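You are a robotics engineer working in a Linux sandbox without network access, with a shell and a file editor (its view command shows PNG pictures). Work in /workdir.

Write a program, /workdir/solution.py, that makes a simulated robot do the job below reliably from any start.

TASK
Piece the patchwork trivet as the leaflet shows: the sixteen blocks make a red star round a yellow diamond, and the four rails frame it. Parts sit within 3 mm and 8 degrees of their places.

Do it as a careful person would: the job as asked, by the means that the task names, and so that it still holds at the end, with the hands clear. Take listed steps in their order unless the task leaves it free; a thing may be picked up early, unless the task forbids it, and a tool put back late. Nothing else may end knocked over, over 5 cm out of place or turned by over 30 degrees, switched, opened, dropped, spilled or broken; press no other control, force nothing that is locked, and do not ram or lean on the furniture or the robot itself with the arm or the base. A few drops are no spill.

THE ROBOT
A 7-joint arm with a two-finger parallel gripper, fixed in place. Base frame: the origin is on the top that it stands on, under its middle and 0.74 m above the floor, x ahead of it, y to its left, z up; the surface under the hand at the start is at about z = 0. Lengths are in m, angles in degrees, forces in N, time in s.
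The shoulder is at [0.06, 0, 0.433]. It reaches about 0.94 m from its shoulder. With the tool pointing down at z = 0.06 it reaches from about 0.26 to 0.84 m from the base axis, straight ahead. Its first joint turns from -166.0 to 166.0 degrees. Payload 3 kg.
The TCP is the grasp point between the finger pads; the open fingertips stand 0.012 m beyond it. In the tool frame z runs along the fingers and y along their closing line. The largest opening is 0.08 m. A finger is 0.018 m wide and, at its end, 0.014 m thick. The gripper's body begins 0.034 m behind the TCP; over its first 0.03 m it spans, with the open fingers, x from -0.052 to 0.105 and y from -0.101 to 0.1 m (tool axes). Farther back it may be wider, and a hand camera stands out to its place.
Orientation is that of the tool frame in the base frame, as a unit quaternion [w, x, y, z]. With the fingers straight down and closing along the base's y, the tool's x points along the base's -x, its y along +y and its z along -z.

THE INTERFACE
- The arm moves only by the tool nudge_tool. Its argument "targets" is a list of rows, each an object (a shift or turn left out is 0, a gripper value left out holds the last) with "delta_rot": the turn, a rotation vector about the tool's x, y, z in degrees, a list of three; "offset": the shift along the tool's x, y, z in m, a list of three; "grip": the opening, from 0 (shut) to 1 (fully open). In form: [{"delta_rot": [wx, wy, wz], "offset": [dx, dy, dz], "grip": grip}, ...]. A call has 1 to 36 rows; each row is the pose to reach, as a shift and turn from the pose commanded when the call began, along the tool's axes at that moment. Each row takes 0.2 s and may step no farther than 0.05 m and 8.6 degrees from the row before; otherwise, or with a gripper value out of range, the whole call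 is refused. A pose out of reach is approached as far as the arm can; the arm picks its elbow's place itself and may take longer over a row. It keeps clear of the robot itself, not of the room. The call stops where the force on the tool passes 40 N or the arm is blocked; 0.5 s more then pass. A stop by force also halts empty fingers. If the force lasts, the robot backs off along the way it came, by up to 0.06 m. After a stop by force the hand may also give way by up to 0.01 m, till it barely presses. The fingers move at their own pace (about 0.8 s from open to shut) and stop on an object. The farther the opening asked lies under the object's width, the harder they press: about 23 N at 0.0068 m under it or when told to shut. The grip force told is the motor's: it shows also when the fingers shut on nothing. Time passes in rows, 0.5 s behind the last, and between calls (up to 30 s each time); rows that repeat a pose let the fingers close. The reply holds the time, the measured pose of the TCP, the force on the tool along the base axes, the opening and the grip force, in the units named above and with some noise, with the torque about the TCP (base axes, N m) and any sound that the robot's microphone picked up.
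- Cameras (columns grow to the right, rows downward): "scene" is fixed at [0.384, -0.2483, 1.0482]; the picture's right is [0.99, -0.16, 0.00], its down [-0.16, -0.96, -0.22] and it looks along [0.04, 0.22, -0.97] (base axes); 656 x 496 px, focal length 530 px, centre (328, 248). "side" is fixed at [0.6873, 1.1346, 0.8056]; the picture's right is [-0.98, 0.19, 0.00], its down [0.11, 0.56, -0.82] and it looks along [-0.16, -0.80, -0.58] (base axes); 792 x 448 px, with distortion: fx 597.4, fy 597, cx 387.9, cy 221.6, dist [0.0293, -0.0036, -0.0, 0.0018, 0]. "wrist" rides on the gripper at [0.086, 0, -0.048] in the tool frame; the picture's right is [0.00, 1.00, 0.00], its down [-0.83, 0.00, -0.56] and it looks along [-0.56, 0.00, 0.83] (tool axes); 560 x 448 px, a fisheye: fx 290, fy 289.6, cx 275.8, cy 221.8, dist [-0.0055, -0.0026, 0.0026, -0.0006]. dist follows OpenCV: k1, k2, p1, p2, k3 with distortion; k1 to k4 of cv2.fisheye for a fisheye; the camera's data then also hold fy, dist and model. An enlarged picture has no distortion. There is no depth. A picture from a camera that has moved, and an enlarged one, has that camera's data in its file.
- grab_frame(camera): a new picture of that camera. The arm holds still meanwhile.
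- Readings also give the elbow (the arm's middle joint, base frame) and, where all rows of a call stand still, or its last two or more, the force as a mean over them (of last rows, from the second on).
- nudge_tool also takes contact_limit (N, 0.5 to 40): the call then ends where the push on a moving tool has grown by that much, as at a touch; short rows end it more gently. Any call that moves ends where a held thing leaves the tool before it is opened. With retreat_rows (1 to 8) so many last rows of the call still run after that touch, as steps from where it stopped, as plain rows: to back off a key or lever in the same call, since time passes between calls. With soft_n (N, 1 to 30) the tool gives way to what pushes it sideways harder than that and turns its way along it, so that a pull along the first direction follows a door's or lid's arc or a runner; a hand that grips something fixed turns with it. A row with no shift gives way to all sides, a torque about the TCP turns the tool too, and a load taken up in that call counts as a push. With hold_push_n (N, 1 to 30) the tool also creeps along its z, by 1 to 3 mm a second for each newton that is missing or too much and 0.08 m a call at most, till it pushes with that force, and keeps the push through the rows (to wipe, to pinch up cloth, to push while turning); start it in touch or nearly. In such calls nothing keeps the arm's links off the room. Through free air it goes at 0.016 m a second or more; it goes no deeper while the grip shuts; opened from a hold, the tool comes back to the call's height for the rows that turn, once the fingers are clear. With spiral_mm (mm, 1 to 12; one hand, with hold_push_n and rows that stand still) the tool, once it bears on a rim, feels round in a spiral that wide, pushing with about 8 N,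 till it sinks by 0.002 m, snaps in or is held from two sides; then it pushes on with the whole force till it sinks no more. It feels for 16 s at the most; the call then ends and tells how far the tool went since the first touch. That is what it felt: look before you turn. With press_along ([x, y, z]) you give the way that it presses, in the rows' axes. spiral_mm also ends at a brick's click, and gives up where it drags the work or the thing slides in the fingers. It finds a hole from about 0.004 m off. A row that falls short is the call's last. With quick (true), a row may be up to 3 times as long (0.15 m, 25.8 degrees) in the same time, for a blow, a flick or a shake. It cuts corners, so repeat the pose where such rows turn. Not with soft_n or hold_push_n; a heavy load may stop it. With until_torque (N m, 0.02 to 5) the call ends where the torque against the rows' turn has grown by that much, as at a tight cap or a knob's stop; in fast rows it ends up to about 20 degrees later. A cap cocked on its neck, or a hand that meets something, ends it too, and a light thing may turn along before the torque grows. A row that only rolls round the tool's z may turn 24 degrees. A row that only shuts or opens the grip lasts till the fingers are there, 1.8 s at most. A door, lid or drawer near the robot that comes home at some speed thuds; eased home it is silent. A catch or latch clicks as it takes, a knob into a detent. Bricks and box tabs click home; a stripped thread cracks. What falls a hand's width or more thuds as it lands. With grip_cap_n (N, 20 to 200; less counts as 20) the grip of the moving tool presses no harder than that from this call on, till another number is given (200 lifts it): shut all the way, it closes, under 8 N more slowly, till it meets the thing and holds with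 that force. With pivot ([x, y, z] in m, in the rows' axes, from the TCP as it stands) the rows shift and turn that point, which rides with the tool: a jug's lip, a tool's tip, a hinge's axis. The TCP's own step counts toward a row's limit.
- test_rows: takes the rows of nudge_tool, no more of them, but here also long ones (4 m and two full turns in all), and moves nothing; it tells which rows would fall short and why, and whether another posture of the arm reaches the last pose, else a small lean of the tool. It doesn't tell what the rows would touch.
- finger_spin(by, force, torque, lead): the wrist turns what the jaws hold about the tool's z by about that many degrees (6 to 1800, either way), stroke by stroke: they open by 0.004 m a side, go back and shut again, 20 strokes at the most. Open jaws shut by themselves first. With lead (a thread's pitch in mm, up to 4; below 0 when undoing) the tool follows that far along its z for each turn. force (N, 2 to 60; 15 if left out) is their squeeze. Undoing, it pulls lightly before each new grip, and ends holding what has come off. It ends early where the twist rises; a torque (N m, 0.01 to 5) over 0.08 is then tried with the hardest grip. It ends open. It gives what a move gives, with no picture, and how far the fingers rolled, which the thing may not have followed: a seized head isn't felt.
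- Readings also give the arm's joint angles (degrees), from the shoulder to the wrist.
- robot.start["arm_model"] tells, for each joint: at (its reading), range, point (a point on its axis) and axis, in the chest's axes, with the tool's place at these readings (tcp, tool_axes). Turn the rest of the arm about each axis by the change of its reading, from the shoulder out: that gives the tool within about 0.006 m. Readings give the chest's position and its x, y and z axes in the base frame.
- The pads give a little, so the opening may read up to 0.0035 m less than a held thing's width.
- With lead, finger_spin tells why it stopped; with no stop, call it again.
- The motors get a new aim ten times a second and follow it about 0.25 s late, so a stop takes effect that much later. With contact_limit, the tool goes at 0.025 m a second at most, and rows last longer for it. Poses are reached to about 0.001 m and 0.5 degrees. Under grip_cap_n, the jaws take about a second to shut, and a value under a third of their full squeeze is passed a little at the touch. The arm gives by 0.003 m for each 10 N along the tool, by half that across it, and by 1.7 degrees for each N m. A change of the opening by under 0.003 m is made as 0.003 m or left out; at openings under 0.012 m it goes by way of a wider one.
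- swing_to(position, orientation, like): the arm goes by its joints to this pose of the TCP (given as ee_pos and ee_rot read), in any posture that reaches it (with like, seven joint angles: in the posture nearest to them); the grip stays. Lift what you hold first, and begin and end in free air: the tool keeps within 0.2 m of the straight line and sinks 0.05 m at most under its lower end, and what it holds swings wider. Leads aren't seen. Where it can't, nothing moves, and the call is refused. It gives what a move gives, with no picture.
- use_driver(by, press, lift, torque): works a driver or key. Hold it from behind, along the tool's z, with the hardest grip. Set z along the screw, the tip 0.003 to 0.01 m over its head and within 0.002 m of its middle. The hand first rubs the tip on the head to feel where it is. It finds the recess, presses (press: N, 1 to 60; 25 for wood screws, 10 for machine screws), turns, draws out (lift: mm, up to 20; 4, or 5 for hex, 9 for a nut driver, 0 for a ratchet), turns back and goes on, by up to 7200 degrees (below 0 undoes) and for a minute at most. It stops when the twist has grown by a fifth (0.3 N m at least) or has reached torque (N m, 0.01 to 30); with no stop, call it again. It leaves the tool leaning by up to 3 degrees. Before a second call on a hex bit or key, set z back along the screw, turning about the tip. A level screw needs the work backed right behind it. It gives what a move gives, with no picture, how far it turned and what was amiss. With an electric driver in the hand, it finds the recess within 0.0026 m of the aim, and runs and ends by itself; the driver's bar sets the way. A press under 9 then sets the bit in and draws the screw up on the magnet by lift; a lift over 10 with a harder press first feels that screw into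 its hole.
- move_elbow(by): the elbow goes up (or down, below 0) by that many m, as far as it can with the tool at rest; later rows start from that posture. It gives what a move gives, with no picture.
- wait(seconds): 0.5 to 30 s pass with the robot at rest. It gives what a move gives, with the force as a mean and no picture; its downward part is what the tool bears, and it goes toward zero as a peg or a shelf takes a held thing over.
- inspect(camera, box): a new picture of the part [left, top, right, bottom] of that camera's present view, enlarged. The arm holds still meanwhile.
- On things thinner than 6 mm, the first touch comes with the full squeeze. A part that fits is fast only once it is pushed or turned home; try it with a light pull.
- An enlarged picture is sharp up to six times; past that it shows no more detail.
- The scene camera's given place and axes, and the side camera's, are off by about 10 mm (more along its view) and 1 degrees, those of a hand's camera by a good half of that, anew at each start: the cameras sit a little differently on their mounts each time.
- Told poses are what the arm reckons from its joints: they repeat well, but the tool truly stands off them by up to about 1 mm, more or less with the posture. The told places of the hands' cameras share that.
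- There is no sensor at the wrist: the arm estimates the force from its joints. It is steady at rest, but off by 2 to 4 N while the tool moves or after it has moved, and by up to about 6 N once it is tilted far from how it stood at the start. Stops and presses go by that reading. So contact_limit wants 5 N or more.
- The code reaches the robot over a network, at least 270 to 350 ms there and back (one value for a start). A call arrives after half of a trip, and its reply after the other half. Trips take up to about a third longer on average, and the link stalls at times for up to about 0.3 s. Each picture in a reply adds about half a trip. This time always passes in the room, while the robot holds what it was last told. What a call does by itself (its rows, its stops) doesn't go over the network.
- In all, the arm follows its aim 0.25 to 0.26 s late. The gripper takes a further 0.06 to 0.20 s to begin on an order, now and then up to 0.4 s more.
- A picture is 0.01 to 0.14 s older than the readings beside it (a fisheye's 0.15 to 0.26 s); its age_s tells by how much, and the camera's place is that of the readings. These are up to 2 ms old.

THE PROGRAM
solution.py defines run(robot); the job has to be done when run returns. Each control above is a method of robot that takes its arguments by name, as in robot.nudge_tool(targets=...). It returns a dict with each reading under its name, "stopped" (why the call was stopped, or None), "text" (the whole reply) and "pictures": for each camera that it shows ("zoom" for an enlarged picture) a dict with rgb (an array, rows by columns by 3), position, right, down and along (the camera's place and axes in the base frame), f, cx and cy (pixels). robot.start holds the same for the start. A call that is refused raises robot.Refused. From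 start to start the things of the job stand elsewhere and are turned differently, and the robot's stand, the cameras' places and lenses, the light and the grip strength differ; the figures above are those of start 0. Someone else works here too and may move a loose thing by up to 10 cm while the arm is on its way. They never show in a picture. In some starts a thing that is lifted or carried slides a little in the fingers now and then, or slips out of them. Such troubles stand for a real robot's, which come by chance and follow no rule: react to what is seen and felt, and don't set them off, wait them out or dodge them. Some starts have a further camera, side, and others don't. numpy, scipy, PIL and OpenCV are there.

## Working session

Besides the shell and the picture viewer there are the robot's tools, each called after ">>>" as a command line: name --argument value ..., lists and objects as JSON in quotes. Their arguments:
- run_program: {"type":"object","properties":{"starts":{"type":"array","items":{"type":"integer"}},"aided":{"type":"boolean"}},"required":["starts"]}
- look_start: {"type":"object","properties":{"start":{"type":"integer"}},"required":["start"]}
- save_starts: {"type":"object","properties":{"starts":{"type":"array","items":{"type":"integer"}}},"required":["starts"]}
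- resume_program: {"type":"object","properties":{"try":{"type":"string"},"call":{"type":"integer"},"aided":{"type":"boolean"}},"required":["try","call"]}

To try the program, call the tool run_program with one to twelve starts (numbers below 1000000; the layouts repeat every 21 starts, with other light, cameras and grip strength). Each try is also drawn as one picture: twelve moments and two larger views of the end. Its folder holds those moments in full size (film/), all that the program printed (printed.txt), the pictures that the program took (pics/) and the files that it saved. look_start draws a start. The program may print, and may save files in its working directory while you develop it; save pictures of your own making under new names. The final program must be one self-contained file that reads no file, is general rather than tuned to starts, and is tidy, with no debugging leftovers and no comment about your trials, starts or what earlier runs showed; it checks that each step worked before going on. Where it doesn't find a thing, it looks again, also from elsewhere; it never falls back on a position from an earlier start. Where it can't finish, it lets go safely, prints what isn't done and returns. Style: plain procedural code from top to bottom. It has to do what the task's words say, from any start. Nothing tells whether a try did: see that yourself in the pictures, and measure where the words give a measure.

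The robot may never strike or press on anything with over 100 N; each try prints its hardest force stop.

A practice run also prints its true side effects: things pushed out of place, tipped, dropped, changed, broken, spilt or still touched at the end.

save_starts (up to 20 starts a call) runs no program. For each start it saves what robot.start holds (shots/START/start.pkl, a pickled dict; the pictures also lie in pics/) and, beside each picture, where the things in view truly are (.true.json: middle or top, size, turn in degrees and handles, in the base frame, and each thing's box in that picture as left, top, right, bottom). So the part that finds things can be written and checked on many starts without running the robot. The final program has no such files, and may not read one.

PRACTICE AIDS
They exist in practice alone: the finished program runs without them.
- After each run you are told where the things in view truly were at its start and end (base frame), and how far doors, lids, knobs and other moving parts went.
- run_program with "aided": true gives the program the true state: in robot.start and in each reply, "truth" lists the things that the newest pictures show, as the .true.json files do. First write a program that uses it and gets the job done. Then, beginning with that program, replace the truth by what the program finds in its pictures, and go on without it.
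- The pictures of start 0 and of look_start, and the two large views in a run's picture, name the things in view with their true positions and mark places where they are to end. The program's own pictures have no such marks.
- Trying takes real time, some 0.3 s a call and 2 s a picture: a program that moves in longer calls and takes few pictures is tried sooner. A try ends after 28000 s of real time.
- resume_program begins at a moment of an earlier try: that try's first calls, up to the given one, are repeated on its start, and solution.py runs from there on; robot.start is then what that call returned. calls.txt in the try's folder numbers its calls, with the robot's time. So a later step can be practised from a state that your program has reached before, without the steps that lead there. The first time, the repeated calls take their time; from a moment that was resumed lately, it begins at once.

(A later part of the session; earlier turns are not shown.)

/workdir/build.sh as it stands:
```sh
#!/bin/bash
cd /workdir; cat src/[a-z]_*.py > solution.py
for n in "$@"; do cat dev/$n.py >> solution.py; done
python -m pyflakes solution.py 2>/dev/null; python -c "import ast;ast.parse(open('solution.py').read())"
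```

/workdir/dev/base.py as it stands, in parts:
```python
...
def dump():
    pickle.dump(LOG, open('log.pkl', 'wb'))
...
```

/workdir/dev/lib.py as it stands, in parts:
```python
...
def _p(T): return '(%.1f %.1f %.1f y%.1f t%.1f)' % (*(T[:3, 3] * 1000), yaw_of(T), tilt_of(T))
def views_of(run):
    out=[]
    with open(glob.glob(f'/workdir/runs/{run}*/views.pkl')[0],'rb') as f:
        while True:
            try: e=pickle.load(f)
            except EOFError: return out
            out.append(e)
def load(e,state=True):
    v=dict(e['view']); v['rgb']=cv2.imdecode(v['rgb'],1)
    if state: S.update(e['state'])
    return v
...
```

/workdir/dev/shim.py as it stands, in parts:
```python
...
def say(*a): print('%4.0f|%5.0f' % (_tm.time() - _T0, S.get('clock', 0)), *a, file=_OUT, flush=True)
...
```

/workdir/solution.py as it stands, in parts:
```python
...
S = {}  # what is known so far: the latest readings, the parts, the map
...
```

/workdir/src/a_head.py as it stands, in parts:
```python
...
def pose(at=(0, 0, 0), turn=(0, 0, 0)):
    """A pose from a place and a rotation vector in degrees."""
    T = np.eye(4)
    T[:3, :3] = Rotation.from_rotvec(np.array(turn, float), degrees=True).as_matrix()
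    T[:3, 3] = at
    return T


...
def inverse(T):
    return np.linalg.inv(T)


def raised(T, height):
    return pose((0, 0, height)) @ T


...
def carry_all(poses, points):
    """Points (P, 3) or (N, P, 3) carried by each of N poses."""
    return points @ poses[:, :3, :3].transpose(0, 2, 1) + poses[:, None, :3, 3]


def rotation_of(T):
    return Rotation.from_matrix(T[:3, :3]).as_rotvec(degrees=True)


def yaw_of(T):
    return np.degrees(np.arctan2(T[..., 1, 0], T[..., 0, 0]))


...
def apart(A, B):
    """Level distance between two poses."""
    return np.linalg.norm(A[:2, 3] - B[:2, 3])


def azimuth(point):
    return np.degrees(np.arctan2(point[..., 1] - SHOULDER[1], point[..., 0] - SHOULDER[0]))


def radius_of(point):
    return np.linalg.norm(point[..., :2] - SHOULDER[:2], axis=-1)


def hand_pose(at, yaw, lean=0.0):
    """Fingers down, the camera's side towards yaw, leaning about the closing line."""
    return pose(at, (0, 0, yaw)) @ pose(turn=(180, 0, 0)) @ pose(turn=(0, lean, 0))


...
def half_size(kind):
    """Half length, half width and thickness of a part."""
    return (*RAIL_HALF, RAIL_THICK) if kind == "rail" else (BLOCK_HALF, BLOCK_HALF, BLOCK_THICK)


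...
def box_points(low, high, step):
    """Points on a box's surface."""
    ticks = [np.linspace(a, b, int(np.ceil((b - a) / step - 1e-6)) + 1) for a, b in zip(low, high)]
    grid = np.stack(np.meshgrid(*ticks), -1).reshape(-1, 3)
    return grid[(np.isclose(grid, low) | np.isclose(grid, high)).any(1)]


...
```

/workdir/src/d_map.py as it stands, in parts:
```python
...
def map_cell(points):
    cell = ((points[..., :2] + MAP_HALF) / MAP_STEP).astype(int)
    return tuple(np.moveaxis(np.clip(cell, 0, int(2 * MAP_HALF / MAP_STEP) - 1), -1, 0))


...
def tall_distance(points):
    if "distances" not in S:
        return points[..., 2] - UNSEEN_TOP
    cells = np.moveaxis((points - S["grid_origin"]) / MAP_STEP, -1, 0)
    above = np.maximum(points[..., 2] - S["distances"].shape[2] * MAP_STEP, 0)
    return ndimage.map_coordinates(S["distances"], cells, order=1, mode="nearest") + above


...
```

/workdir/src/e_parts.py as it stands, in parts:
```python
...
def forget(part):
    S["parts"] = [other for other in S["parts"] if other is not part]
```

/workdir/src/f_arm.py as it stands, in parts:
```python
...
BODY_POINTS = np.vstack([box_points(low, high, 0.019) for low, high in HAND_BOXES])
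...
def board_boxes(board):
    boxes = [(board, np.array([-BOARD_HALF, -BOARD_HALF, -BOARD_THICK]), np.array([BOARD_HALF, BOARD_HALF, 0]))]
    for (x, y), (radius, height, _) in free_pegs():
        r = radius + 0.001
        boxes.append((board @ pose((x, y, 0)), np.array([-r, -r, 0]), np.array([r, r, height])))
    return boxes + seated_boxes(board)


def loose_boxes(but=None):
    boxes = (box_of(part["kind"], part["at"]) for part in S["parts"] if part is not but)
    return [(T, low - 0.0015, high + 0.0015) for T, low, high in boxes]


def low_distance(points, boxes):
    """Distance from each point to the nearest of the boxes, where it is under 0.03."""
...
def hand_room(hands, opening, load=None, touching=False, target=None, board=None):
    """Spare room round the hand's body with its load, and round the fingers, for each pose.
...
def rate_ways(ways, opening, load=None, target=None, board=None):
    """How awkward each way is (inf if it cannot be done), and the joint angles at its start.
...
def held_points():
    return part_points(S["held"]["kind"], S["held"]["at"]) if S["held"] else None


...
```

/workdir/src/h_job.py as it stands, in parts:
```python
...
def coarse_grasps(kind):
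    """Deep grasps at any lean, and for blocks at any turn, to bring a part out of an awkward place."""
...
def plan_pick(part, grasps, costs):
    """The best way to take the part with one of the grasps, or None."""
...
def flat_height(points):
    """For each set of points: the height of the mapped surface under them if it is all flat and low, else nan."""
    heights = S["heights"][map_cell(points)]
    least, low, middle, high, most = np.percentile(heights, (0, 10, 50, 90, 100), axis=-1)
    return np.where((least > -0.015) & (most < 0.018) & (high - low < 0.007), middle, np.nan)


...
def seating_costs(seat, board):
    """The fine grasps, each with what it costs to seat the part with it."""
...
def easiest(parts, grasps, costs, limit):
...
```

```bash
cd /workdir; cat >> dev/shim.py <<'EOF'
def _wrap(name, before=None, after=None):
    f = globals()[name]
    def g(*a, **k):
        if before: say(name, before(*a, **k))
        try: r = f(*a, **k)
        except Exception as e:
            say(name, 'raised', repr(e)[:300]); raise
        if after: say(name, '->', after(r, *a, **k))
        return r
    globals()[name] = g
def _g(T): return '(%.1f %.1f %.1f r%s)' % (*(T[:3, 3] * 1000), rotation_of(pose(turn=(180, 0, 0)) @ T).round(1))
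def _parts(): return ' '.join(p['kind'][:2] + '(%.0f %.0f %.0f)' % tuple(p['at'][:3, 3] * 1000) for p in S['parts'])
def _dump(name):
    import copy
    _pk.dump({k: v for k, v in S.items() if k != 'robot'}, open(name, 'wb'))
_wrap('survey', None, lambda r: (_dump('S.pkl'), _p(S['board']), round(S['level'], 4), len(S['parts']), _parts())[1:])
_wrap('fill', lambda s: ('=========', [x is s for x in S['seats']].index(True), s['kind']), lambda r, s: r)
_wrap('pick', lambda p, *a: (p['kind'], _p(p['at'])), lambda r, *a: (r, round(S['opening'], 4), _p(S['hand']), S['held'] and _g(S['held']['at'])))
_wrap('look_at_part', None, lambda r, p: (r, 'v%d' % (len(_LOG) - 1), _p(p['at']), round(p['doubt'], 5)))
_wrap('check_held', None, lambda r, v: (r, 'v%d' % v['n'], _g(S['held']['at'])))
_wrap('board_is_there', None, lambda r, v: (r, 'v%d' % v['n'], _p(S['board'])))
_wrap('lower_onto_seat', None, lambda r, s: (r, _p(S['hand']), S['held'] and _p(inverse(S['board'] @ s['at']) @ S['hand'] @ S['held']['at'])))
_wrap('touch_down', None, lambda r, *a: r and round(r * 1000, 1))
_wrap('let_go_and_press', None, lambda r, s: r)
_wrap('set_aside', lambda: _p(S['hand']), lambda r: _p(S['parts'][-1]['at']))
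_wrap('make_room', lambda s, c: c, lambda r, *a: _p(S['board']))
_wrap('slide_board', lambda s: s * 1000)
_wrap('search_near', lambda p, k: (k, np.array(p) * 1000), lambda r, *a: ('v%d' % (len(_LOG) - 1), _parts()))
_wrap('search_everywhere', lambda k: k, lambda r, *a: _parts())
_wrap('find_board_again', lambda: '', lambda r: _p(S['board']))
_wrap('recover', lambda: _p(S['hand']))
_wrap('fetch')
_run = run
def run(robot):
    try: _run(robot)
    except Exception:
        say(_tb.format_exc()); raise
    finally:
        _dump('Send.pkl')
    say('END')
EOF
cat > dev/t20.py <<'EOF'
exec(open('/workdir/dev/lib.py').read())
for st in map(int,sys.argv[1:]):
    S.clear(); S.update(pickle.load(open(f'/workdir/tmp/S{st}.pkl','rb')))
    S.setdefault('shunned',[]); S['held']=None
    print('layout',st,_p(S['board']))
    for n,seat in enumerate(S['seats']):
        t=time.time()
        grasps,costs=seating_costs(seat,S['board']); t1=time.time()-t
        kind=seat['kind']; m=costs.min()
        parts=sorted((p for p in S['parts'] if p['kind']==kind),key=lambda p:apart(p['at'],S['board']))
        if not np.isfinite(m): print(n,kind,'NO ROOM'); seat['filled']=True; continue
        costs=np.where(costs<m+2.6,costs-m,np.inf)
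        part=easiest(parts,grasps,costs,5); how='fine'
        if not part:
            grasps,costs=coarse_grasps(kind); part=easiest(parts,grasps,costs,np.inf); how='coarse'
        if not part:
            print(n,kind,'UNREACHABLE',[_p(p['at']) for p in parts]); seat['filled']=True; continue
        t2=time.time()-t
        plan=plan_pick(part,grasps,costs)
        print(n,kind,'seat %.1f'%m,how,'%.1f'%plan['cost'],_p(part['at']),_p(plan['way'][-1]),plan['joints'].round(),'%.1f %.1f'%(t1,t2))
        forget(part); seat['filled']=True
EOF
python dev/t20.py 0 7
```

```text
layout 0 (420.5 42.6 11.1 y-127.6 t0.0)
0 cream seat 0.3 fine 0.2 (567.9 181.3 20.2 y48.2 t0.0) (567.9 181.3 28.2 y-41.8 t0.0) [  20.   38.   -0.  125.   -0.   17. -119.] 0.1 0.2
1 red seat 0.0 fine 0.6 (431.0 299.2 16.0 y50.0 t0.0) (431.0 299.2 24.0 y-130.0 t0.0) [ 39.  34.  -0. 137.  -0.  10. -11.] 0.1 0.4
2 red seat 0.0 fine 0.2 (627.2 241.6 20.7 y-133.2 t0.0) (627.2 241.6 28.7 y-43.2 t0.0) [  23.   45.   -0.  108.   -0.   27. -114.] 0.2 0.5
3 cream seat 0.8 fine 0.7 (438.2 -196.2 18.1 y50.3 t0.0) (438.2 -196.2 26.1 y140.3 t0.0) [-27.  30.  -0. 146.  -0.   4.  12.] 0.1 0.2
4 red seat 0.0 fine 0.2 (679.8 188.7 21.2 y-137.3 t0.0) (679.8 188.7 29.2 y-47.3 t0.0) [  17.   49.   -0.  100.   -0.   31. -116.] 0.1 0.5
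5 blue seat 0.8 fine 0.8 (336.2 -156.5 22.3 y-136.5 t0.0) (336.2 -156.5 30.3 y-136.5 t0.0) [-30.  30.  -0. 153.   0.  -4. -73.] 0.1 0.7
6 blue seat 0.9 fine 0.5 (795.0 195.0 19.5 y-51.6 t0.0) (795.0 195.0 27.5 y-141.6 t0.0) [ 15.  69.   0.  61.  -0.  50. -24.] 0.2 0.6
7 red seat 1.1 fine 1.3 (612.9 -19.4 14.8 y158.9 t0.0) (612.9 -19.4 22.8 y158.9 t0.0) [ -2.  40.  -0. 122.  -0.  18.  19.] 0.2 0.3
8 red seat 0.0 fine 1.2 (686.0 46.7 20.6 y105.2 t0.0) (686.0 46.7 28.6 y105.2 t0.0) [  4.  47.  -0. 105.  -0.  28.  79.] 0.2 0.3
9 blue seat 0.9 fine 2.0 (283.8 -104.0 23.1 y138.0 t0.0) (283.8 -104.0 31.1 y48.0 t0.0) [-13.  27.   2. 152. 139.  -1. -18.] 0.2 0.5
10 blue seat 1.2 coarse 2.7 (230.2 -51.1 23.0 y137.0 t0.0) (230.8 -51.7 28.0 y137.0 t40.0) [-33.  30.   8. 152.  13.  37.   5.] 0.2 0.9
11 red seat 1.4 fine 0.3 (734.4 134.5 20.2 y138.0 t0.0) (734.4 134.5 28.2 y-42.0 t0.0) [  11.   54.    0.   89.   -0.   37. -127.] 0.1 0.2
12 cream seat 0.3 fine 0.1 (538.9 285.1 20.4 y84.1 t0.0) (538.9 285.1 28.4 y-5.9 t0.0) [  31.   39.   -0.  121.   -0.   19. -143.] 0.1 0.2
13 red seat 1.1 fine 0.2 (486.8 387.7 15.1 y-171.6 t0.0) (486.8 387.7 23.1 y8.4 t0.0) [  42.   42.   -0.  117.   -0.   21. -146.] 0.2 0.2
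14 red seat 1.4 fine 0.5 (686.5 301.7 21.8 y-46.6 t0.0) (686.5 301.7 29.8 y-136.6 t0.0) [ 26.  55.   0.  87.  -0.  38. -18.] 0.2 0.2
15 cream seat 2.2 fine 0.7 (740.1 249.0 21.4 y43.3 t0.0) (740.1 249.0 29.4 y-136.7 t0.0) [ 20.  60.   0.  77.  -0.  43. -23.] 0.1 0.2
16 rail seat 0.8 fine 1.0 (263.1 -176.8 22.9 y-44.5 t0.0) (263.1 -176.8 30.9 y-44.5 t0.0) [ -41.   29.    1.  161.    3.  -10. -179.] 0.2 0.4
17 rail seat 0.8 fine 1.0 (226.8 -213.1 23.4 y-45.1 t0.0) (226.8 -213.1 31.4 y-45.1 t0.0) [ -52.   29.    1.  160.    2.  -10. -189.] 0.2 0.4
18 rail seat 1.5 fine 1.7 (191.3 -249.0 23.6 y-45.3 t0.0) (219.5 -277.5 31.6 y134.7 t0.0) [-60.  30.  -0. 153.  -0.  -3. -15.] 0.2 0.8
19 rail seat 1.3 fine 1.6 (155.3 -285.0 23.8 y-45.2 t0.0) (183.5 -313.4 31.8 y134.8 t0.0) [-68.  25.  -0. 161.   0.  -6. -23.] 0.2 0.5
layout 7 (416.3 -55.5 11.0 y-132.4 t0.0)
0 cream seat 0.7 fine 0.4 (339.2 -221.7 20.9 y49.0 t0.0) (339.2 -221.7 28.9 y139.0 t0.0) [-38.  26.   0. 158.  -0.  -4.   3.] 0.1 0.2
1 red seat 0.5 fine 0.2 (614.1 13.5 19.7 y-59.0 t0.0) (614.1 13.5 27.7 y121.0 t0.0) [  1.  39.   0. 122.   0.  19.  60.] 0.1 0.4
2 red seat 0.6 fine 0.2 (554.7 56.4 20.6 y121.5 t0.0) (554.7 56.4 28.6 y-148.5 t0.0) [  7.  34.   0. 133.   0.  13. -25.] 0.1 0.2
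3 cream seat 0.8 fine 0.1 (460.7 162.8 20.4 y43.9 t0.0) (460.7 162.8 28.4 y-136.1 t0.0) [ 22.  30.   0. 145.  -0.   5. -22.] 0.1 0.2
4 red seat 0.0 fine 0.2 (599.4 105.1 21.5 y128.3 t0.0) (599.4 105.1 29.5 y-141.7 t0.0) [ 11.  38.   0. 123.   0.  19. -27.] 0.1 0.2
5 blue seat 0.8 fine 0.8 (282.2 -172.5 21.5 y-129.7 t0.0) (282.2 -172.5 29.5 y140.3 t0.0) [-38.  30.   0. 159.  -0.  -9.   2.] 0.1 0.3
6 blue seat 0.9 fine 0.2 (769.9 145.5 22.8 y-15.7 t0.0) (769.9 145.5 30.8 y-105.7 t0.0) [ 12.  60.   0.  77.   0.  43. -63.] 0.1 0.4
7 red seat 1.0 fine 0.4 (632.8 164.1 21.1 y49.8 t0.0) (632.8 164.1 29.1 y-40.2 t0.0) [  16.   43.    0.  113.    0.   24. -124.] 0.1 0.2
8 red seat 0.0 fine 0.5 (593.7 224.2 20.4 y142.8 t0.0) (593.7 224.2 28.4 y142.8 t0.0) [ 23.  41.   0. 117.   0.  22.  60.] 0.1 0.2
9 blue seat 1.0 fine 2.7 (226.0 -123.3 21.7 y141.9 t0.0) (226.0 -123.3 29.7 y-38.1 t0.0) [ -55.   26.    5.  157. -148.    4.  -45.] 0.2 0.4
10 blue seat 1.2 coarse 3.5 (172.7 -43.5 21.5 y-136.7 t0.0) (176.1 -43.6 26.1 y178.3 t50.0) [ -7.  33.  -5. 153.  -8.  44.  -3.] 0.1 0.6
11 red seat 1.3 fine 0.2 (526.0 307.8 18.6 y-38.9 t0.0) (526.0 307.8 26.6 y-128.9 t0.0) [ 33.  40.   0. 121.   0.  19. -18.] 0.1 0.2
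12 cream seat 0.4 fine 0.2 (535.4 143.0 20.4 y47.1 t0.0) (535.4 143.0 28.4 y-132.9 t0.0) [ 17.  34.   0. 133.   0.  12. -30.] 0.1 0.2
13 red seat 1.2 fine 0.2 (655.7 262.7 21.2 y-47.5 t0.0) (655.7 262.7 29.2 y-137.5 t0.0) [ 24.  49.   0.  99.   0.  31. -19.] 0.1 0.2
14 red seat 1.5 fine 0.2 (490.1 394.2 14.3 y-46.1 t0.0) (490.1 394.2 22.3 y-136.1 t0.0) [ 43.  43.   0. 115.   0.  22.  -1.] 0.1 0.2
15 cream seat 2.2 fine 0.2 (709.4 209.2 20.1 y42.3 t0.0) (709.4 209.2 28.1 y-137.7 t0.0) [ 18.  54.   0.  91.   0.  36. -24.] 0.1 0.2
16 rail NO ROOM
17 rail seat 0.8 fine 1.1 (233.0 -211.5 22.4 y-40.8 t0.0) (248.2 -224.5 30.4 y139.2 t0.0) [-50.  30.  -0. 157.  -0.  -7.  -9.] 0.2 0.4
18 rail seat 1.9 fine 0.9 (177.3 -235.4 22.7 y-41.6 t0.0) (207.2 -262.0 30.7 y138.4 t0.0) [-61.  30.  -0. 156.  -0.  -6. -19.] 0.2 0.4
19 rail seat 1.2 fine 0.9 (143.4 -273.7 22.4 y-41.3 t0.0) (143.4 -273.7 30.4 y138.7 t0.0) [-73.  30.   0. 158.  -0.  -8. -32.] 0.2 0.4
```

```bash
cd /workdir; ./build.sh shim
```

```text
(no output)
```

>>> run_program --starts '[0]'

```text
start 0: the program ran to its end; ended at 419 s after 273 calls; force stops 0; side effects: none; picture: runs/014_start0/film.png
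truly, at the start (base frame, m): trivet backboard middle [0.421, 0.043, 0.013], turned 52.0 degrees; cream quilt block middle [0.741, 0.249, 0.015], turned 134.0 degrees; red and cream quilt block middle [0.431, 0.301, 0.007], turned -129.0 degrees; red and cream quilt block middle [0.688, 0.302, 0.015], turned 135.0 degrees; cream quilt block middle [0.567, 0.182, 0.015], turned -132.0 degrees; red and cream quilt block middle [0.734, 0.136, 0.015], turned -44.0 degrees; blue and yellow quilt block middle [0.283, -0.102, 0.015], turned -42.0 degrees; blue and yellow quilt block middle [0.794, 0.196, 0.015], turned 133.0 degrees; red and cream quilt block middle [0.628, 0.242, 0.015], turned 46.0 degrees; red and cream quilt block middle [0.681, 0.189, 0.015], turned 42.0 degrees; blue and yellow quilt block middle [0.336, -0.155, 0.015], turned 45.0 degrees; blue and yellow quilt block middle [0.23, -0.049, 0.015], turned -43.0 degrees; red and cream quilt block middle [0.684, 0.048, 0.015], turned -76.0 degrees; cream quilt block middle [0.437, -0.196, 0.013], turned -41.0 degrees; red and cream quilt block middle [0.612, -0.018, 0.007], turned -19.0 degrees; red and cream quilt block middle [0.487, 0.389, 0.007], turned 9.0 degrees
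truly, at the end (base frame, m): trivet backboard middle [0.421, 0.043, 0.013], turned 52.0 degrees; cream quilt block middle [0.741, 0.249, 0.015], turned 134.0 degrees; red and cream quilt block middle [0.49, 0.02, 0.018], turned -128.0 degrees; red and cream quilt block middle [0.688, 0.302, 0.015], turned 135.0 degrees; cream quilt block middle [0.518, 0.056, 0.018], turned -128.0 degrees; red and cream quilt block middle [0.734, 0.136, 0.015], turned -44.0 degrees; blue and yellow quilt block middle [0.416, 0.076, 0.018], turned -127.0 degrees; blue and yellow quilt block middle [0.425, 0.011, 0.018], turned 52.0 degrees; red and cream quilt block middle [0.462, -0.017, 0.018], turned -38.0 degrees; red and cream quilt block middle [0.444, 0.112, 0.018], turned -38.0 degrees; blue and yellow quilt block middle [0.453, 0.048, 0.018], turned 143.0 degrees; blue and yellow quilt block middle [0.23, -0.049, 0.015], turned -43.0 degrees; red and cream quilt block middle [0.482, 0.084, 0.018], turned 53.0 degrees; cream quilt block middle [0.434, -0.053, 0.018], turned -38.0 degrees; red and cream quilt block middle [0.396, -0.025, 0.018], turned 142.0 degrees; red and cream quilt block middle [0.487, 0.389, 0.007], turned 9.0 degrees
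blue: it found no way there; nothing moved
blue: no room to set the part down
blue: no room to set the part down
blue: no room to set the part down
blue: no room to set the part down
blue: no room to set the part down
blue: no room to set the part down
blue: no room to set the part down
blue: no room to set the part down
blue: no room to set the part down
blue: no room to set the part down
blue: no room to set the part down
blue: no room to set the part down
blue: no room to set the part down
blue: no room to set the part down
Not done: parts 11 to 20 are not seated.
```

```bash
cd /workdir; ls runs | tail -3; cat runs/014_start0/out.txt | cut -c1-260
```

```text
012_start0
013_start0
014_start0
   4|    5 posture differs [ 76.  -6.  -1. 137. -30.  56. -64.] [ 68.  -6.   7. 137. -30.  56. -64.]
  13|   16 posture differs [ 26.  -5.  -1. 137. -30.  56. -64.] [ 32.  -6.  -7. 137. -31.  57. -63.]
  24|   25 posture differs [-24.  -5.  -1. 137. -30.  56. -64.] [-18.  -6.  -7. 137. -31.  57. -63.]
  28|   31 posture differs [-44.  -5.  -1. 137. -30.  56. -64.] [-36.  -6.  -9. 137. -31.  57. -63.]
  57|   63 posture differs [  7.  32.  -0. 155.  -0.  -6. -46.] [  7.  32.  -2. 155. -11.  -6. -37.]
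  59|   66 touch_down -> 11.4
  67|   67 survey -> ('(420.5 42.6 11.4 y-127.6 t0.0)', np.float64(0.0114), 20, 'ra(263 -177 23) ra(156 -285 24) ra(192 -249 24) cr(539 285 20) ra(227 -213 24) cr(568 182 21) cr(438 -196 18) cr(740 249 21) re(613 -19 14) re(431 299 15) re(626 241 22) re(488 38
  67|   67 fill ('=========', 0, 'cream')
  67|   67 pick ('cream', '(567.8 181.6 20.5 y48.0 t0.0)')
  75|   79 look_at_part -> (True, 'v20', '(566.7 180.2 23.6 y48.2 t0.7)', np.float64(0.00022))
  80|   87 pick -> (True, 0.0439, '(566.0 180.3 85.8 y-131.6 t0.3)', '(0.3 -0.1 9.1 r[   1.1   -0.7 -179.7])')
  84|   89 check_held -> (np.True_, 'v21', '(0.8 -0.1 9.3 r[   0.2   -0.5 -179.6])')
  84|   89 board_is_there -> (True, 'v21', '(420.4 42.2 11.4 y-127.6 t0.0)')
  89|   96 lower_onto_seat -> (True, '(518.4 55.1 40.2 y-128.0 t0.3)', '(-0.9 -0.1 5.5 y-90.1 t0.1)')
  94|  102 touch_down -> 25.1
  95|  104 let_go_and_press -> True
  95|  104 fill -> True
  95|  104 fill ('=========', 1, 'red')
  95|  104 pick ('red', '(430.9 299.1 15.5 y49.0 t0.0)')
  99|  108 look_at_part -> (True, 'v22', '(429.9 298.5 15.5 y51.0 t0.8)', np.float64(0.0002))
 104|  116 pick -> (True, 0.0439, '(430.0 297.7 78.7 y-129.1 t0.2)', '(0.3 0.2 7.8 r[   0.7   -0.3 -179.9])')
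 107|  118 check_held -> (np.True_, 'v23', '(0.5 0.4 8.4 r[  -0.3   -0.7 -179.8])')
 107|  118 board_is_there -> (True, 'v23', '(420.5 43.0 11.4 y-127.6 t0.0)')
 113|  123 check_held -> (np.True_, 'v24', '(0.1 0.5 8.5 r[  -2.2   -1.1 -179.8])')
 113|  123 board_is_there -> (True, 'v24', '(420.6 43.1 11.4 y-127.4 t0.0)')
 115|  126 lower_onto_seat -> (True, '(489.9 18.9 37.8 y-127.6 t1.7)', '(-0.4 -0.4 3.8 y0.0 t0.1)')
 120|  133 touch_down -> 25.3
 121|  134 let_go_and_press -> True
 121|  134 fill -> True
 121|  134 fill ('=========', 2, 'red')
 122|  134 pick ('red', '(627.1 241.5 22.3 y-134.5 t0.3)')
 126|  140 look_at_part -> (True, 'v25', '(628.0 241.1 22.1 y-134.2 t0.2)', np.float64(0.00021))
 132|  148 pick -> (True, 0.0439, '(627.5 241.2 84.5 y-44.3 t0.0)', '(-0.6 -0.2 8.0 r[ -0.1   0.2 -89.9])')
 136|  152 check_held -> (np.True_, 'v26', '(-2.7 0.2 9.6 r[ -0.4   0.6 -89.7])')
 136|  152 board_is_there -> (True, 'v26', '(420.6 42.9 11.4 y-127.4 t0.0)')
 139|  155 lower_onto_seat -> (True, '(460.2 -19.5 38.6 y-127.5 t0.3)', '(-0.2 -0.1 3.6 y0.2 t0.3)')
 144|  162 touch_down -> 25.0
 145|  163 let_go_and_press -> True
 145|  163 fill -> True
 145|  163 fill ('=========', 3, 'cream')
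 145|  163 pick ('cream', '(438.4 -196.0 18.4 y48.8 t0.0)')
 149|  167 look_at_part -> (True, 'v27', '(437.6 -194.7 20.0 y50.0 t14.8)', np.float64(0.00026))
 156|  176 pick -> (True, 0.0439, '(438.2 -193.5 82.6 y139.9 t14.9)', '(0.5 0.1 7.9 r[ -0.2   0.1 -89.7])')
 159|  178 check_held -> (np.True_, 'v28', '(1.0 0.1 8.0 r[ -1.9   1.9 -89.8])')
 159|  178 board_is_there -> (True, 'v28', '(420.8 43.2 11.4 y-127.5 t0.0)')
 161|  181 lower_onto_seat -> (True, '(434.3 -54.1 39.2 y142.2 t2.2)', '(0.0 0.4 5.9 y-0.2 t0.4)')
 166|  186 touch_down -> 25.1
 167|  188 let_go_and_press -> True
 167|  188 fill -> True
 167|  188 fill ('=========', 4, 'red')
 168|  188 pick ('red', '(685.3 47.0 21.7 y105.2 t0.0)')
 172|  193 look_at_part -> (True, 'v29', '(684.5 48.4 23.3 y104.5 t0.7)', np.float64(0.00026))
 179|  201 pick -> (True, 0.0439, '(684.4 48.3 86.6 y104.4 t0.2)', '(0.1 0.6 7.8 r[-0.5 -0.9  0.1])')
 185|  206 check_held -> (np.True_, 'v30', '(-1.1 -0.1 8.8 r[-0.4 -0.5  0.3])')
 185|  206 board_is_there -> (True, 'v30', '(420.7 42.8 11.4 y-127.4 t0.0)')
 191|  213 lower_onto_seat -> (True, '(479.8 83.0 38.7 y-127.7 t0.6)', '(0.1 -0.4 4.5 y-0.0 t0.3)')
 196|  219 touch_down -> 25.0
 197|  220 let_go_and_press -> True
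 197|  220 fill -> True
 197|  220 fill ('=========', 5, 'blue')
 198|  220 pick ('blue', '(336.1 -156.6 22.6 y-133.3 t0.0)')
 200|  223 posture differs [-30.  30.  -0. 153.   0.  -4. -76.] [-31.  30.  -1. 153.  -8.  -4. -70.]
 202|  225 look_at_part -> (True, 'v31', '(336.1 -156.0 22.8 y-135.0 t0.5)', np.float64(0.00049))
 209|  234 pick -> (True, 0.0439, '(388.3 -186.0 68.8 y-135.2 t0.2)', '(-0.2 -0.5 8.0 r[ 0.1  0.5 -0.2])')
 212|  237 check_held -> (np.True_, 'v32', '(-0.6 -0.3 8.2 r[ 0.1  0.1 -0.1])')
 212|  237 board_is_there -> (True, 'v32', '(420.8 42.7 11.4 y-127.5 t0.0)')
 215|  240 lower_onto_seat -> (True, '(453.7 46.1 38.1 y-37.4 t0.3)', '(0.5 0.1 4.4 y-0.1 t0.2)')
 220|  246 touch_down -> 25.1
 222|  248 let_go_and_press -> True
 222|  248 fill -> True
 222|  248 fill ('=========', 6, 'blue')
 222|  248 pick ('blue', '(793.1 195.7 21.8 y-47.8 t0.0)')
 229|  256 look_at_part -> (True, 'v33', '(792.8 194.8 23.6 y-46.8 t0.8)', np.float64(0.00029))
 236|  264 pick -> (True, 0.0439, '(792.4 194.9 86.8 y-136.7 t0.3)', '(-0.8 -0.6 7.1 r[-0.9 -0.3 89.8])')
 243|  270 check_held -> (np.True_, 'v34', '(-1.5 -0.2 8.7 r[-0.5 -0.2 89.9])')
 243|  270 board_is_there -> (True, 'v34', '(420.9 43.0 11.4 y-127.5 t0.0)')
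 246|  273 lower_onto_seat -> (True, '(424.1 11.7 38.4 y142.7 t0.8)', '(0.0 0.2 4.4 y0.0 t0.5)')
 251|  279 touch_down -> 25.3
 253|  281 let_go_and_press -> True
 253|  281 fill -> True
 253|  281 fill ('=========', 7, 'red')
 254|  281 pick ('red', '(613.4 -18.7 13.7 y163.1 t0.0)')
 258|  286 look_at_part -> (True, 'v35', '(611.5 -17.9 15.3 y161.1 t0.9)', np.float64(0.00023))
 264|  295 search_near ('red', array([611.5, -17.9,  15.3]))
 267|  297 search_near -> ('v36', 'ra(263 -177 23) ra(156 -285 24) ra(192 -249 24) cr(539 285 20) ra(227 -213 24) cr(740 249 21) re(487 388 14) re(680 189 22) bl(283 -104 23) re(688 302 20) bl(231 -51 24) re(734 135 22) re(555 -75 18)')
 267|  297 pick -> (False, 0.0564, '(612.2 -18.1 188.5 y-180.0 t20.0)', None)
 267|  297 pick ('red', '(554.9 -75.5 17.6 y157.7 t6.6)')
 270|  300 look_at_part -> (True, 'v37', '(553.5 -75.2 15.6 y158.8 t1.2)', np.float64(0.0003))
 275|  308 pick -> (True, 0.0439, '(552.9 -74.6 79.0 y158.8 t0.1)', '(0.0 0.5 7.8 r[ 0.  -0.8  0. ])')
 283|  314 check_held -> (np.True_, 'v38', '(-1.0 -0.1 9.1 r[-0.1  0.3  0.1])')
 283|  314 board_is_there -> (True, 'v38', '(421.2 42.7 11.4 y-127.3 t0.0)')
 288|  320 lower_onto_seat -> (True, '(398.0 -26.7 38.5 y-37.6 t0.3)', '(-0.2 -0.1 3.9 y-0.1 t0.1)')
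 294|  326 touch_down -> 25.2
 295|  328 let_go_and_press -> True
 295|  328 fill -> True
 295|  328 fill ('=========', 8, 'red')
 295|  328 pick ('red', '(679.9 188.6 21.7 y-137.7 t0.0)')
 301|  336 look_at_part -> (True, 'v39', '(680.3 188.1 21.8 y-137.7 t0.1)', np.float64(0.00021))
 307|  344 pick -> (True, 0.0439, '(680.3 187.5 84.6 y-137.5 t0.3)', '(-0.1 -0.3 7.9 r[-0.5 -0.1 -0.1])')
 312|  348 check_held -> (np.True_, 'v40', '(-0.6 -0.4 8.2 r[-0.7  0.1 -0.1])')
 312|  348 board_is_there -> (True, 'v40', '(420.8 42.8 11.4 y-127.5 t0.0)')
 315|  351 lower_onto_seat -> (True, '(443.8 112.3 38.8 y142.9 t0.5)', '(0.4 0.2 5.2 y0.3 t0.2)')
 320|  357 touch_down -> 25.1
 322|  359 let_go_and_press -> True
 322|  359 fill -> True
 322|  359 fill ('=========', 9, 'blue')
 322|  359 pick ('blue', '(283.5 -104.1 23.3 y138.0 t0.2)')
 329|  368 look_at_part -> (True, 'v41', '(283.0 -103.0 22.6 y137.7 t0.9)', np.float64(0.00046))
 335|  376 pick -> (True, 0.0439, '(282.7 -102.4 85.7 y-42.5 t0.1)', '(-0.1 -0.2 8.1 r[  -0.6    1.5 -179.9])')
 337|  378 travel failed it found no way there; nothing moved (416.4 75.0 69.5 y-127.5 t1.0) [ 11.  30.   1. 155.  -0.  -4. -41.]
 337|  378 lower_onto_seat raised Refused('it found no way there; nothing moved')
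 337|  378 recover (325.2 -102.4 80.6 y48.8 t1.6)
 343|  383 check_held -> (np.True_, 'v42', '(1.3 0.2 7.5 r[  0.8  -1.  179.8])')
 343|  383 board_is_there -> (True, 'v42', '(420.8 42.7 11.4 y-127.5 t0.0)')
 346|  386 lower_onto_seat -> (True, '(417.5 75.6 38.1 y-127.1 t0.8)', '(-0.3 -0.1 5.2 y0.1 t0.4)')
 351|  392 touch_down -> 24.9
 353|  394 let_go_and_press -> True
 353|  394 fill -> True
 353|  394 fill ('=========', 10, 'blue')
 354|  394 pick ('blue', '(233.0 -53.0 26.1 y137.6 t0.5)')
 359|  400 look_at_part -> (True, 'v43', '(229.9 -49.6 23.4 y137.5 t2.6)', np.float64(0.00037))
 361|  402 look_at_part -> (True, 'v44', '(229.8 -49.6 23.3 y137.4 t5.3)', np.float64(0.0003))
 369|  410 pick -> (True, 0.0445, '(232.1 -52.0 82.8 y138.9 t44.7)', '(-1.7 -0.1 5.8 r[-0.2 49.6 -0.1])')
 369|  410 set_aside (232.1 -52.0 82.8 y138.9 t44.7)
 369|  410 set_aside raised RuntimeError('no room to set the part down')
 369|  410 fetch raised RuntimeError('no room to set the part down')
 369|  410 recover (232.1 -52.0 82.8 y138.9 t44.7)
 369|  410 lower_onto_seat -> (False, '(232.1 -52.0 82.8 y138.9 t44.7)', '(72.0 166.6 52.1 y-5.6 t5.2)')
 369|  410 set_aside (232.1 -52.0 82.8 y138.9 t44.7)
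 369|  410 set_aside raised RuntimeError('no room to set the part down')
 369|  410 recover (232.1 -52.0 82.8 y138.9 t44.7)
 369|  410 lower_onto_seat -> (False, '(232.1 -52.0 82.8 y138.9 t44.7)', '(72.0 166.6 52.1 y-5.6 t5.2)')
 369|  410 set_aside (232.1 -52.0 82.8 y138.9 t44.7)
 370|  410 set_aside raised RuntimeError('no room to set the part down')
 370|  410 recover (232.1 -52.0 82.8 y138.9 t44.7)
 370|  410 set_aside (232.1 -52.0 82.8 y138.9 t44.7)
 370|  410 set_aside raised RuntimeError('no room to set the part down')
 370|  410 recover (232.1 -52.0 82.8 y138.9 t44.7)
 370|  410 lower_onto_seat -> (False, '(232.1 -52.0 82.8 y138.9 t44.7)', '(72.0 166.6 52.1 y-5.6 t5.2)')
 370|  410 set_aside (232.1 -52.0 82.8 y138.9 t44.7)
 370|  410 set_aside raised RuntimeError('no room to set the part down')
 370|  410 recover (232.1 -52.0 82.8 y138.9 t44.7)
 370|  410 lower_onto_seat -> (False, '(232.1 -52.0 82.8 y138.9 t44.7)', '(72.0 166.6 52.1 y-5.6 t5.2)')
 370|  410 set_aside (232.1 -52.0 82.8 y138.9 t44.7)
 370|  410 set_aside raised RuntimeError('no room to set the part down')
 370|  410 recover (232.1 -52.0 82.8 y138.9 t44.7)
 370|  410 lower_onto_seat -> (False, '(232.1 -52.0 82.8 y138.9 t44.7)', '(72.0 166.6 52.1 y-5.6 t5.2)')
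 370|  410 set_aside (232.1 -52.0 82.8 y138.9 t44.7)
 371|  410 set_aside raised RuntimeError('no room to set the part down')
 371|  410 recover (232.1 -52.0 82.8 y138.9 t44.7)
 371|  410 set_aside (232.1 -52.0 82.8 y138.9 t44.7)
 371|  410 set_aside raised RuntimeError('no room to set the part down')
 371|  410 recover (232.1 -52.0 82.8 y138.9 t44.7)
 371|  410 lower_onto_seat -> (False, '(232.1 -52.0 82.8 y138.9 t44.7)', '(72.0 166.6 52.1 y-5.6 t5.2)')
 371|  410 set_aside (232.1 -52.0 82.8 y138.9 t44.7)
 371|  410 set_aside raised RuntimeError('no room to set the part down')
 371|  410 recover (232.1 -52.0 82.8 y138.9 t44.7)
 371|  410 lower_onto_seat -> (False, '(232.1 -52.0 82.8 y138.9 t44.7)', '(72.0 166.6 52.1 y-5.6 t5.2)')
 371|  410 set_aside (232.1 -52.0 82.8 y138.9 t44.7)
 371|  410 set_aside raised RuntimeError('no room to set the part down')
 371|  410 recover (232.1 -52.0 82.8 y138.9 t44.7)
 371|  410 lower_onto_seat -> (False, '(232.1 -52.0 82.8 y138.9 t44.7)', '(72.0 166.6 52.1 y-5.6 t5.2)')
 371|  410 set_aside (232.1 -52.0 82.8 y138.9 t44.7)
 371|  410 set_aside raised RuntimeError('no room to set the part down')
 371|  410 recover (232.1 -52.0 82.8 y138.9 t44.7)
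 371|  410 set_aside (232.1 -52.0 82.8 y138.9 t44.7)
 372|  410 set_aside raised RuntimeError('no room to set the part down')
 372|  410 recover (232.1 -52.0 82.8 y138.9 t44.7)
 372|  410 lower_onto_seat -> (False, '(232.1 -52.0 82.8 y138.9 t44.7)', '(72.0 166.6 52.1 y-5.6 t5.2)')
 372|  410 set_aside (232.1 -52.0 82.8 y138.9 t44.7)
 372|  410 set_aside raised RuntimeError('no room to set the part down')
 372|  410 recover (232.1 -52.0 82.8 y138.9 t44.7)
 372|  410 lower_onto_seat -> (False, '(232.1 -52.0 82.8 y138.9 t44.7)', '(72.0 166.6 52.1 y-5.6 t5.2)')
 372|  410 set_aside (232.1 -52.0 82.8 y138.9 t44.7)
 372|  410 set_aside raised RuntimeError('no room to set the part down')
 372|  410 recover (232.1 -52.0 82.8 y138.9 t44.7)
 372|  410 fill -> False
 380|  418 END
```

View /workdir/runs/014_start0/film.png

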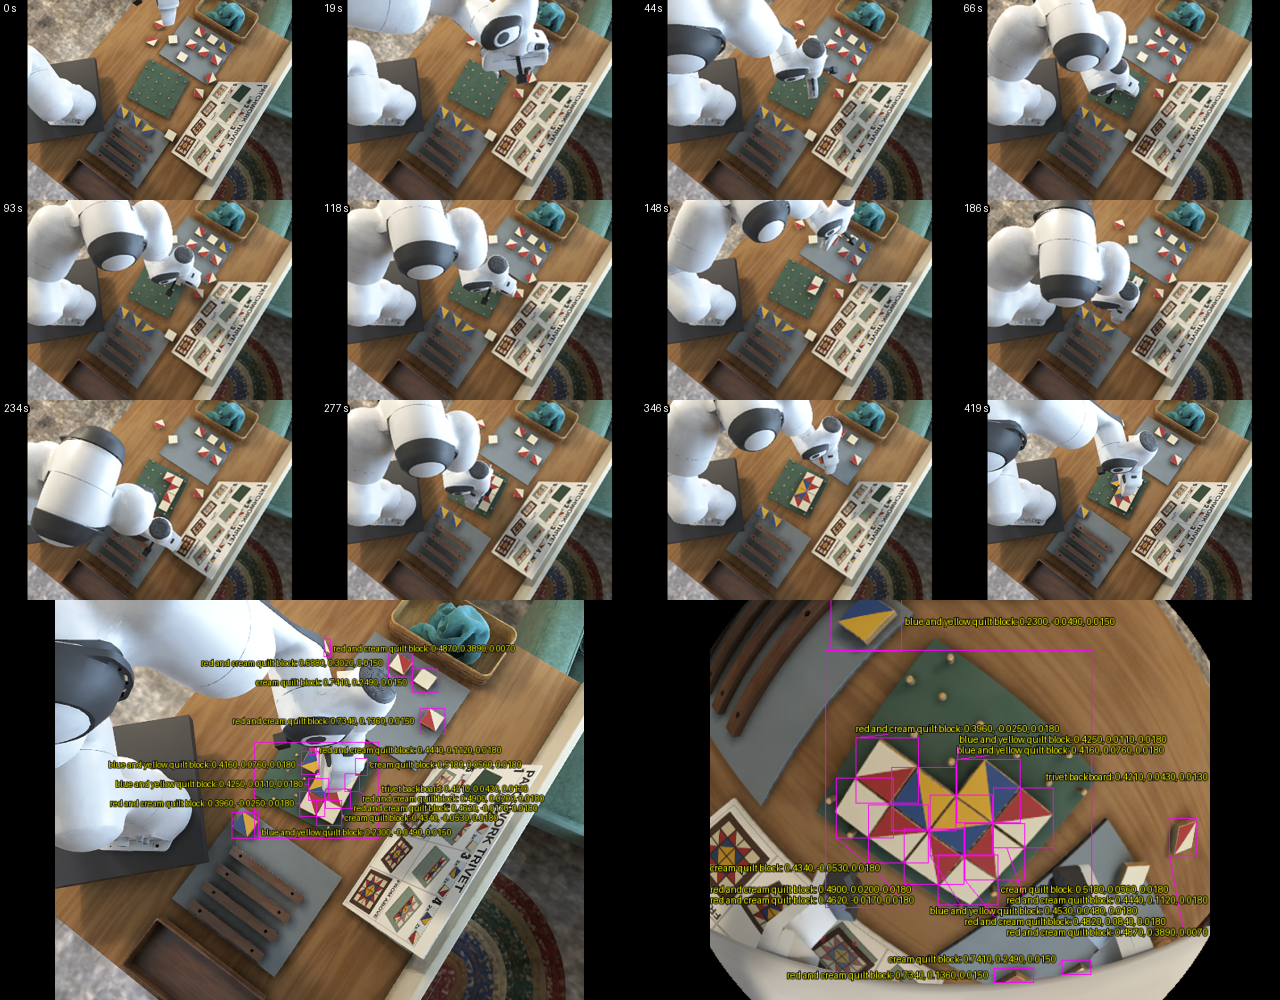

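```bash
cd /workdir; cat > dev/t21.py <<'EOF'
exec(open('/workdir/dev/lib.py').read())
S.update(pickle.load(open('/workdir/runs/014_start0/Send.pkl','rb')))
V=views_of('014'); e=V[44]; 
S['hand']=hand_pose((.2321,-.052,.0828),138.9,44.7); S['opening']=.0445; S['joints']=e['state']['joints']
kind, in_hand = S["held"]["kind"], S["held"]["at"]
hx, hy, thick = half_size(kind)
now = S["hand"] @ in_hand; print(_p(now))
ticks = np.arange(-0.4, 0.41, 0.025)
spots = np.stack(np.meshgrid(ticks, ticks, [0]), -1).reshape(-1, 3) + S["board"][:3, 3]
spots = spots[(radius_of(spots) > 0.31) & (radius_of(spots) < 0.66)]
turns = range(-90, 91, 30)
places = np.array([pose(spot, (0, 0, yaw_of(now) + azimuth(spot) - azimuth(now[:3, 3]) + turn)) for spot in spots for turn in turns])
around = carry_all(places, box_points((-hx - 0.022, -hy - 0.022, 0), (hx + 0.022, hy + 0.022, 0), 0.012))
floors = flat_height(around)
room = np.minimum(low_distance(around, board_boxes(S["board"]) + loose_boxes()), tall_distance(around) - 0.05).min(1)
print(len(places),np.isfinite(floors).sum(),(room>.004).sum(),(np.isfinite(floors)&(room>.004)).sum())
h=S['heights']; im=cv2.applyColorMap(np.uint8(np.clip((h+.01)/.04,0,1)*255),cv2.COLORMAP_TURBO); im[h==-1]=0
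for p in places[np.isfinite(floors)&(room>.004)]:
    i,j=map_cell(p[:3,3]); im[i,j]=255
im=im[230:440,140:380][::-1,::-1]
cv2.imwrite('/workdir/tmp/a.png',cv2.resize(im,None,fx=4,fy=4,interpolation=cv2.INTER_NEAREST))
EOF
python dev/t21.py
```

```text
(229.9 -50.1 77.5 y138.7 t4.9)
4081 398 1072 337
```

View /workdir/tmp/a.png

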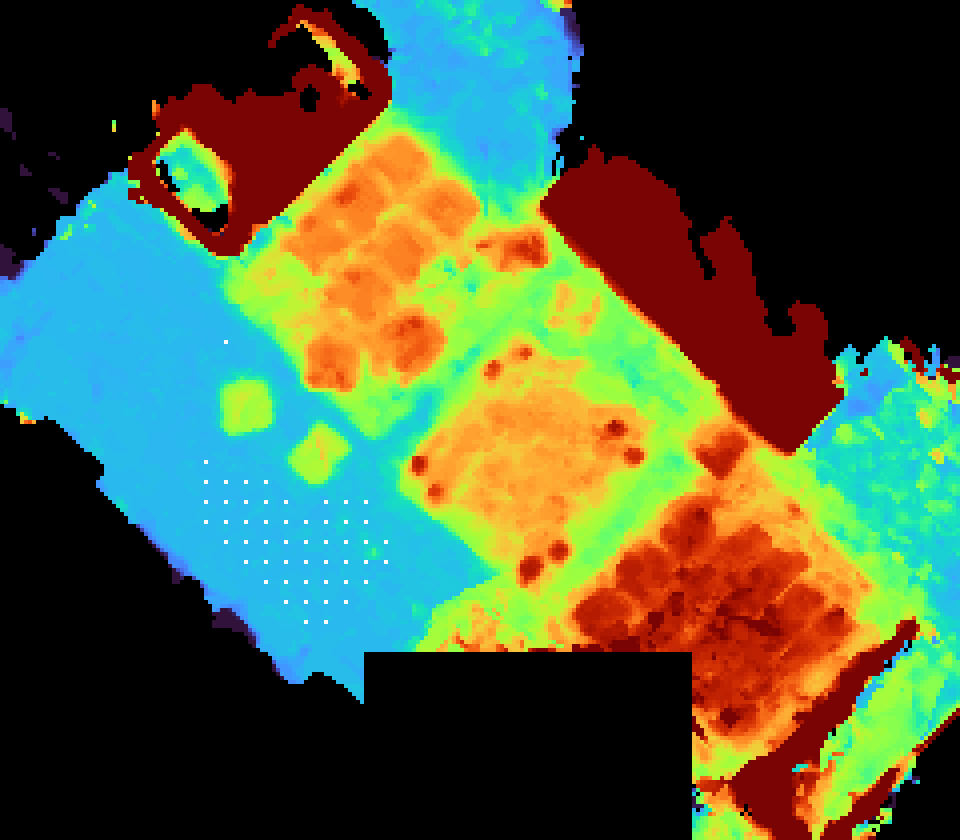

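```bash
cd /workdir; cat >> dev/t21.py <<'EOF'
places[:, 2, 3] = floors + thick
free = np.flatnonzero(np.isfinite(floors) & (room > 0.004))
hands = places[free] @ inverse(in_hand)
ways = np.stack([raised(hands, 0.05), raised(hands, 0.012), raised(hands, 0.003)], 1)
for k in range(3):
    b,f=hand_room(ways[:,k],S['opening'],held_points(),k>0); print(k,(b>0).sum(),(f>0).sum(),b.max()*1000,f.max()*1000, carry_all(ways[:,k],BODY_POINTS)[...,2].min(1).max())
awkward, joints = rate_ways(ways, S["opening"], held_points()); print(np.isfinite(awkward).sum())
print(_p(hands[0]))
EOF
python dev/t21.py
```

```text
(229.9 -50.1 77.5 y138.7 t4.9)
4081 398 1072 337
0 337 337 26.0 30.0 0.05883606780927193
1 330 337 8.836067809271933 17.377628001773044 0.020836067809271934
2 0 337 -0.16393219072806908 8.377628001773044 0.011836067809271931
0
(296.9 214.5 19.6 y107.9 t49.6)
```

```bash
cd /workdir; ls runs; cat dev/t15.py; du -sh runs; df -h . | tail -1; cat runs/014_start0/calls.txt | sed -n '1,8p;225,262p' | cut -c1-150
```

```text
003_start0
004_start16
005_start0
006_start0
007_start14
007_start20
007_start4
007_start7
008_start0
009_start0
010_start0
011_start0
012_start0
013_start0
014_start0
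exec(open('dev/lib.py').read())
for run,st in (('013',0),('007_start7',7),('007_start20',20),('007_start14',14),('007_start4',4)):
    start(st)
    if run=='013':
        E_=views_of(run); views=[load(e) for e in E_[:14]]; load(E_[-1]); S['parts']=[]
    else:
        L=pickle.load(open(f'runs/{run}/log.pkl','rb')); views=[make_view(l['pic'],.08) for l in L if l['tag']=='sweep']
        b=[t for t in truth(st) if 'board' in t['name']][0]
        S['board']=best_board(views,pose(b['centre'])); cv=[make_view(l['pic'],.08) for l in L if l['tag']=='cal']
        bs=[fit_board(v,spot_board(v,S['board'][:3,3],.03,yaw_of(S['board'])+np.arange(-4,5,2))[0],(0.006, 0.003, 0.002, 0.0015), (0.01, 0.01, 0.01, 2, 2, 3))[0] for v in cv]
        S['mount'],S['board'],_=solve_mount(cv,bs); S['calibrated']=True
        for v in views: v.pop('usable',None)
    t=time.time(); build_map(views); face_leaflet(); t1=time.time(); list_parts(views)
    print(st,_p(S['board']),round(t1-t,1),round(time.time()-t1,1),{k:sum(p['kind']==k for p in S['parts']) for k in ('red','blue','cream','rail')})
    err=[min((p['at'][:3,3]-t['centre']-(0,0,.007) for p in S['parts']),key=np.linalg.norm)*1000 for t in truth(st) if 'block' in t['name']]
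    print('  err',np.mean(err,0),np.abs(err).max(0),[_p(p['at']) for p in S['parts'] if p['kind']=='rail'])
    pickle.dump({k:v for k,v in S.items() if k!='robot'},open(f'tmp/S{st}.pkl','wb'))
411M	runs
/dev/vda        252G  2.0G   80G   3% /
1 0.9 s nudge_tool
2 1.3 s grab_frame
3 4.9 s swing_to
4 5.2 s grab_frame
5 6.9 s swing_to
6 7.2 s grab_frame
7 9.0 s swing_to
8 9.3 s grab_frame
225 340.1 s nudge_tool
226 342.1 s nudge_tool
227 343.9 s nudge_tool
228 346.0 s swing_to
229 347.9 s swing_to
230 348.3 s inspect
231 349.6 s nudge_tool
232 351.1 s nudge_tool
233 352.9 s nudge_tool
234 353.9 s nudge_tool
235 355.4 s nudge_tool
236 357.4 s nudge_tool
237 358.9 s nudge_tool
238 361.9 s swing_to
239 364.2 s swing_to
240 366.0 s swing_to
241 367.7 s nudge_tool
242 368.1 s inspect
243 369.1 s test_rows
244 370.6 s nudge_tool
245 372.2 s nudge_tool
246 374.0 s nudge_tool
247 375.9 s nudge_tool
248 378.1 s swing_to
249 380.8 s swing_to
250 383.4 s swing_to
251 383.7 s inspect
252 385.0 s nudge_tool
253 386.5 s nudge_tool
254 387.8 s nudge_tool
255 388.8 s nudge_tool
256 390.5 s nudge_tool
257 392.5 s nudge_tool
258 394.0 s nudge_tool
259 397.7 s swing_to
260 399.8 s nudge_tool
261 400.1 s inspect
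262 402.1 s swing_to
```

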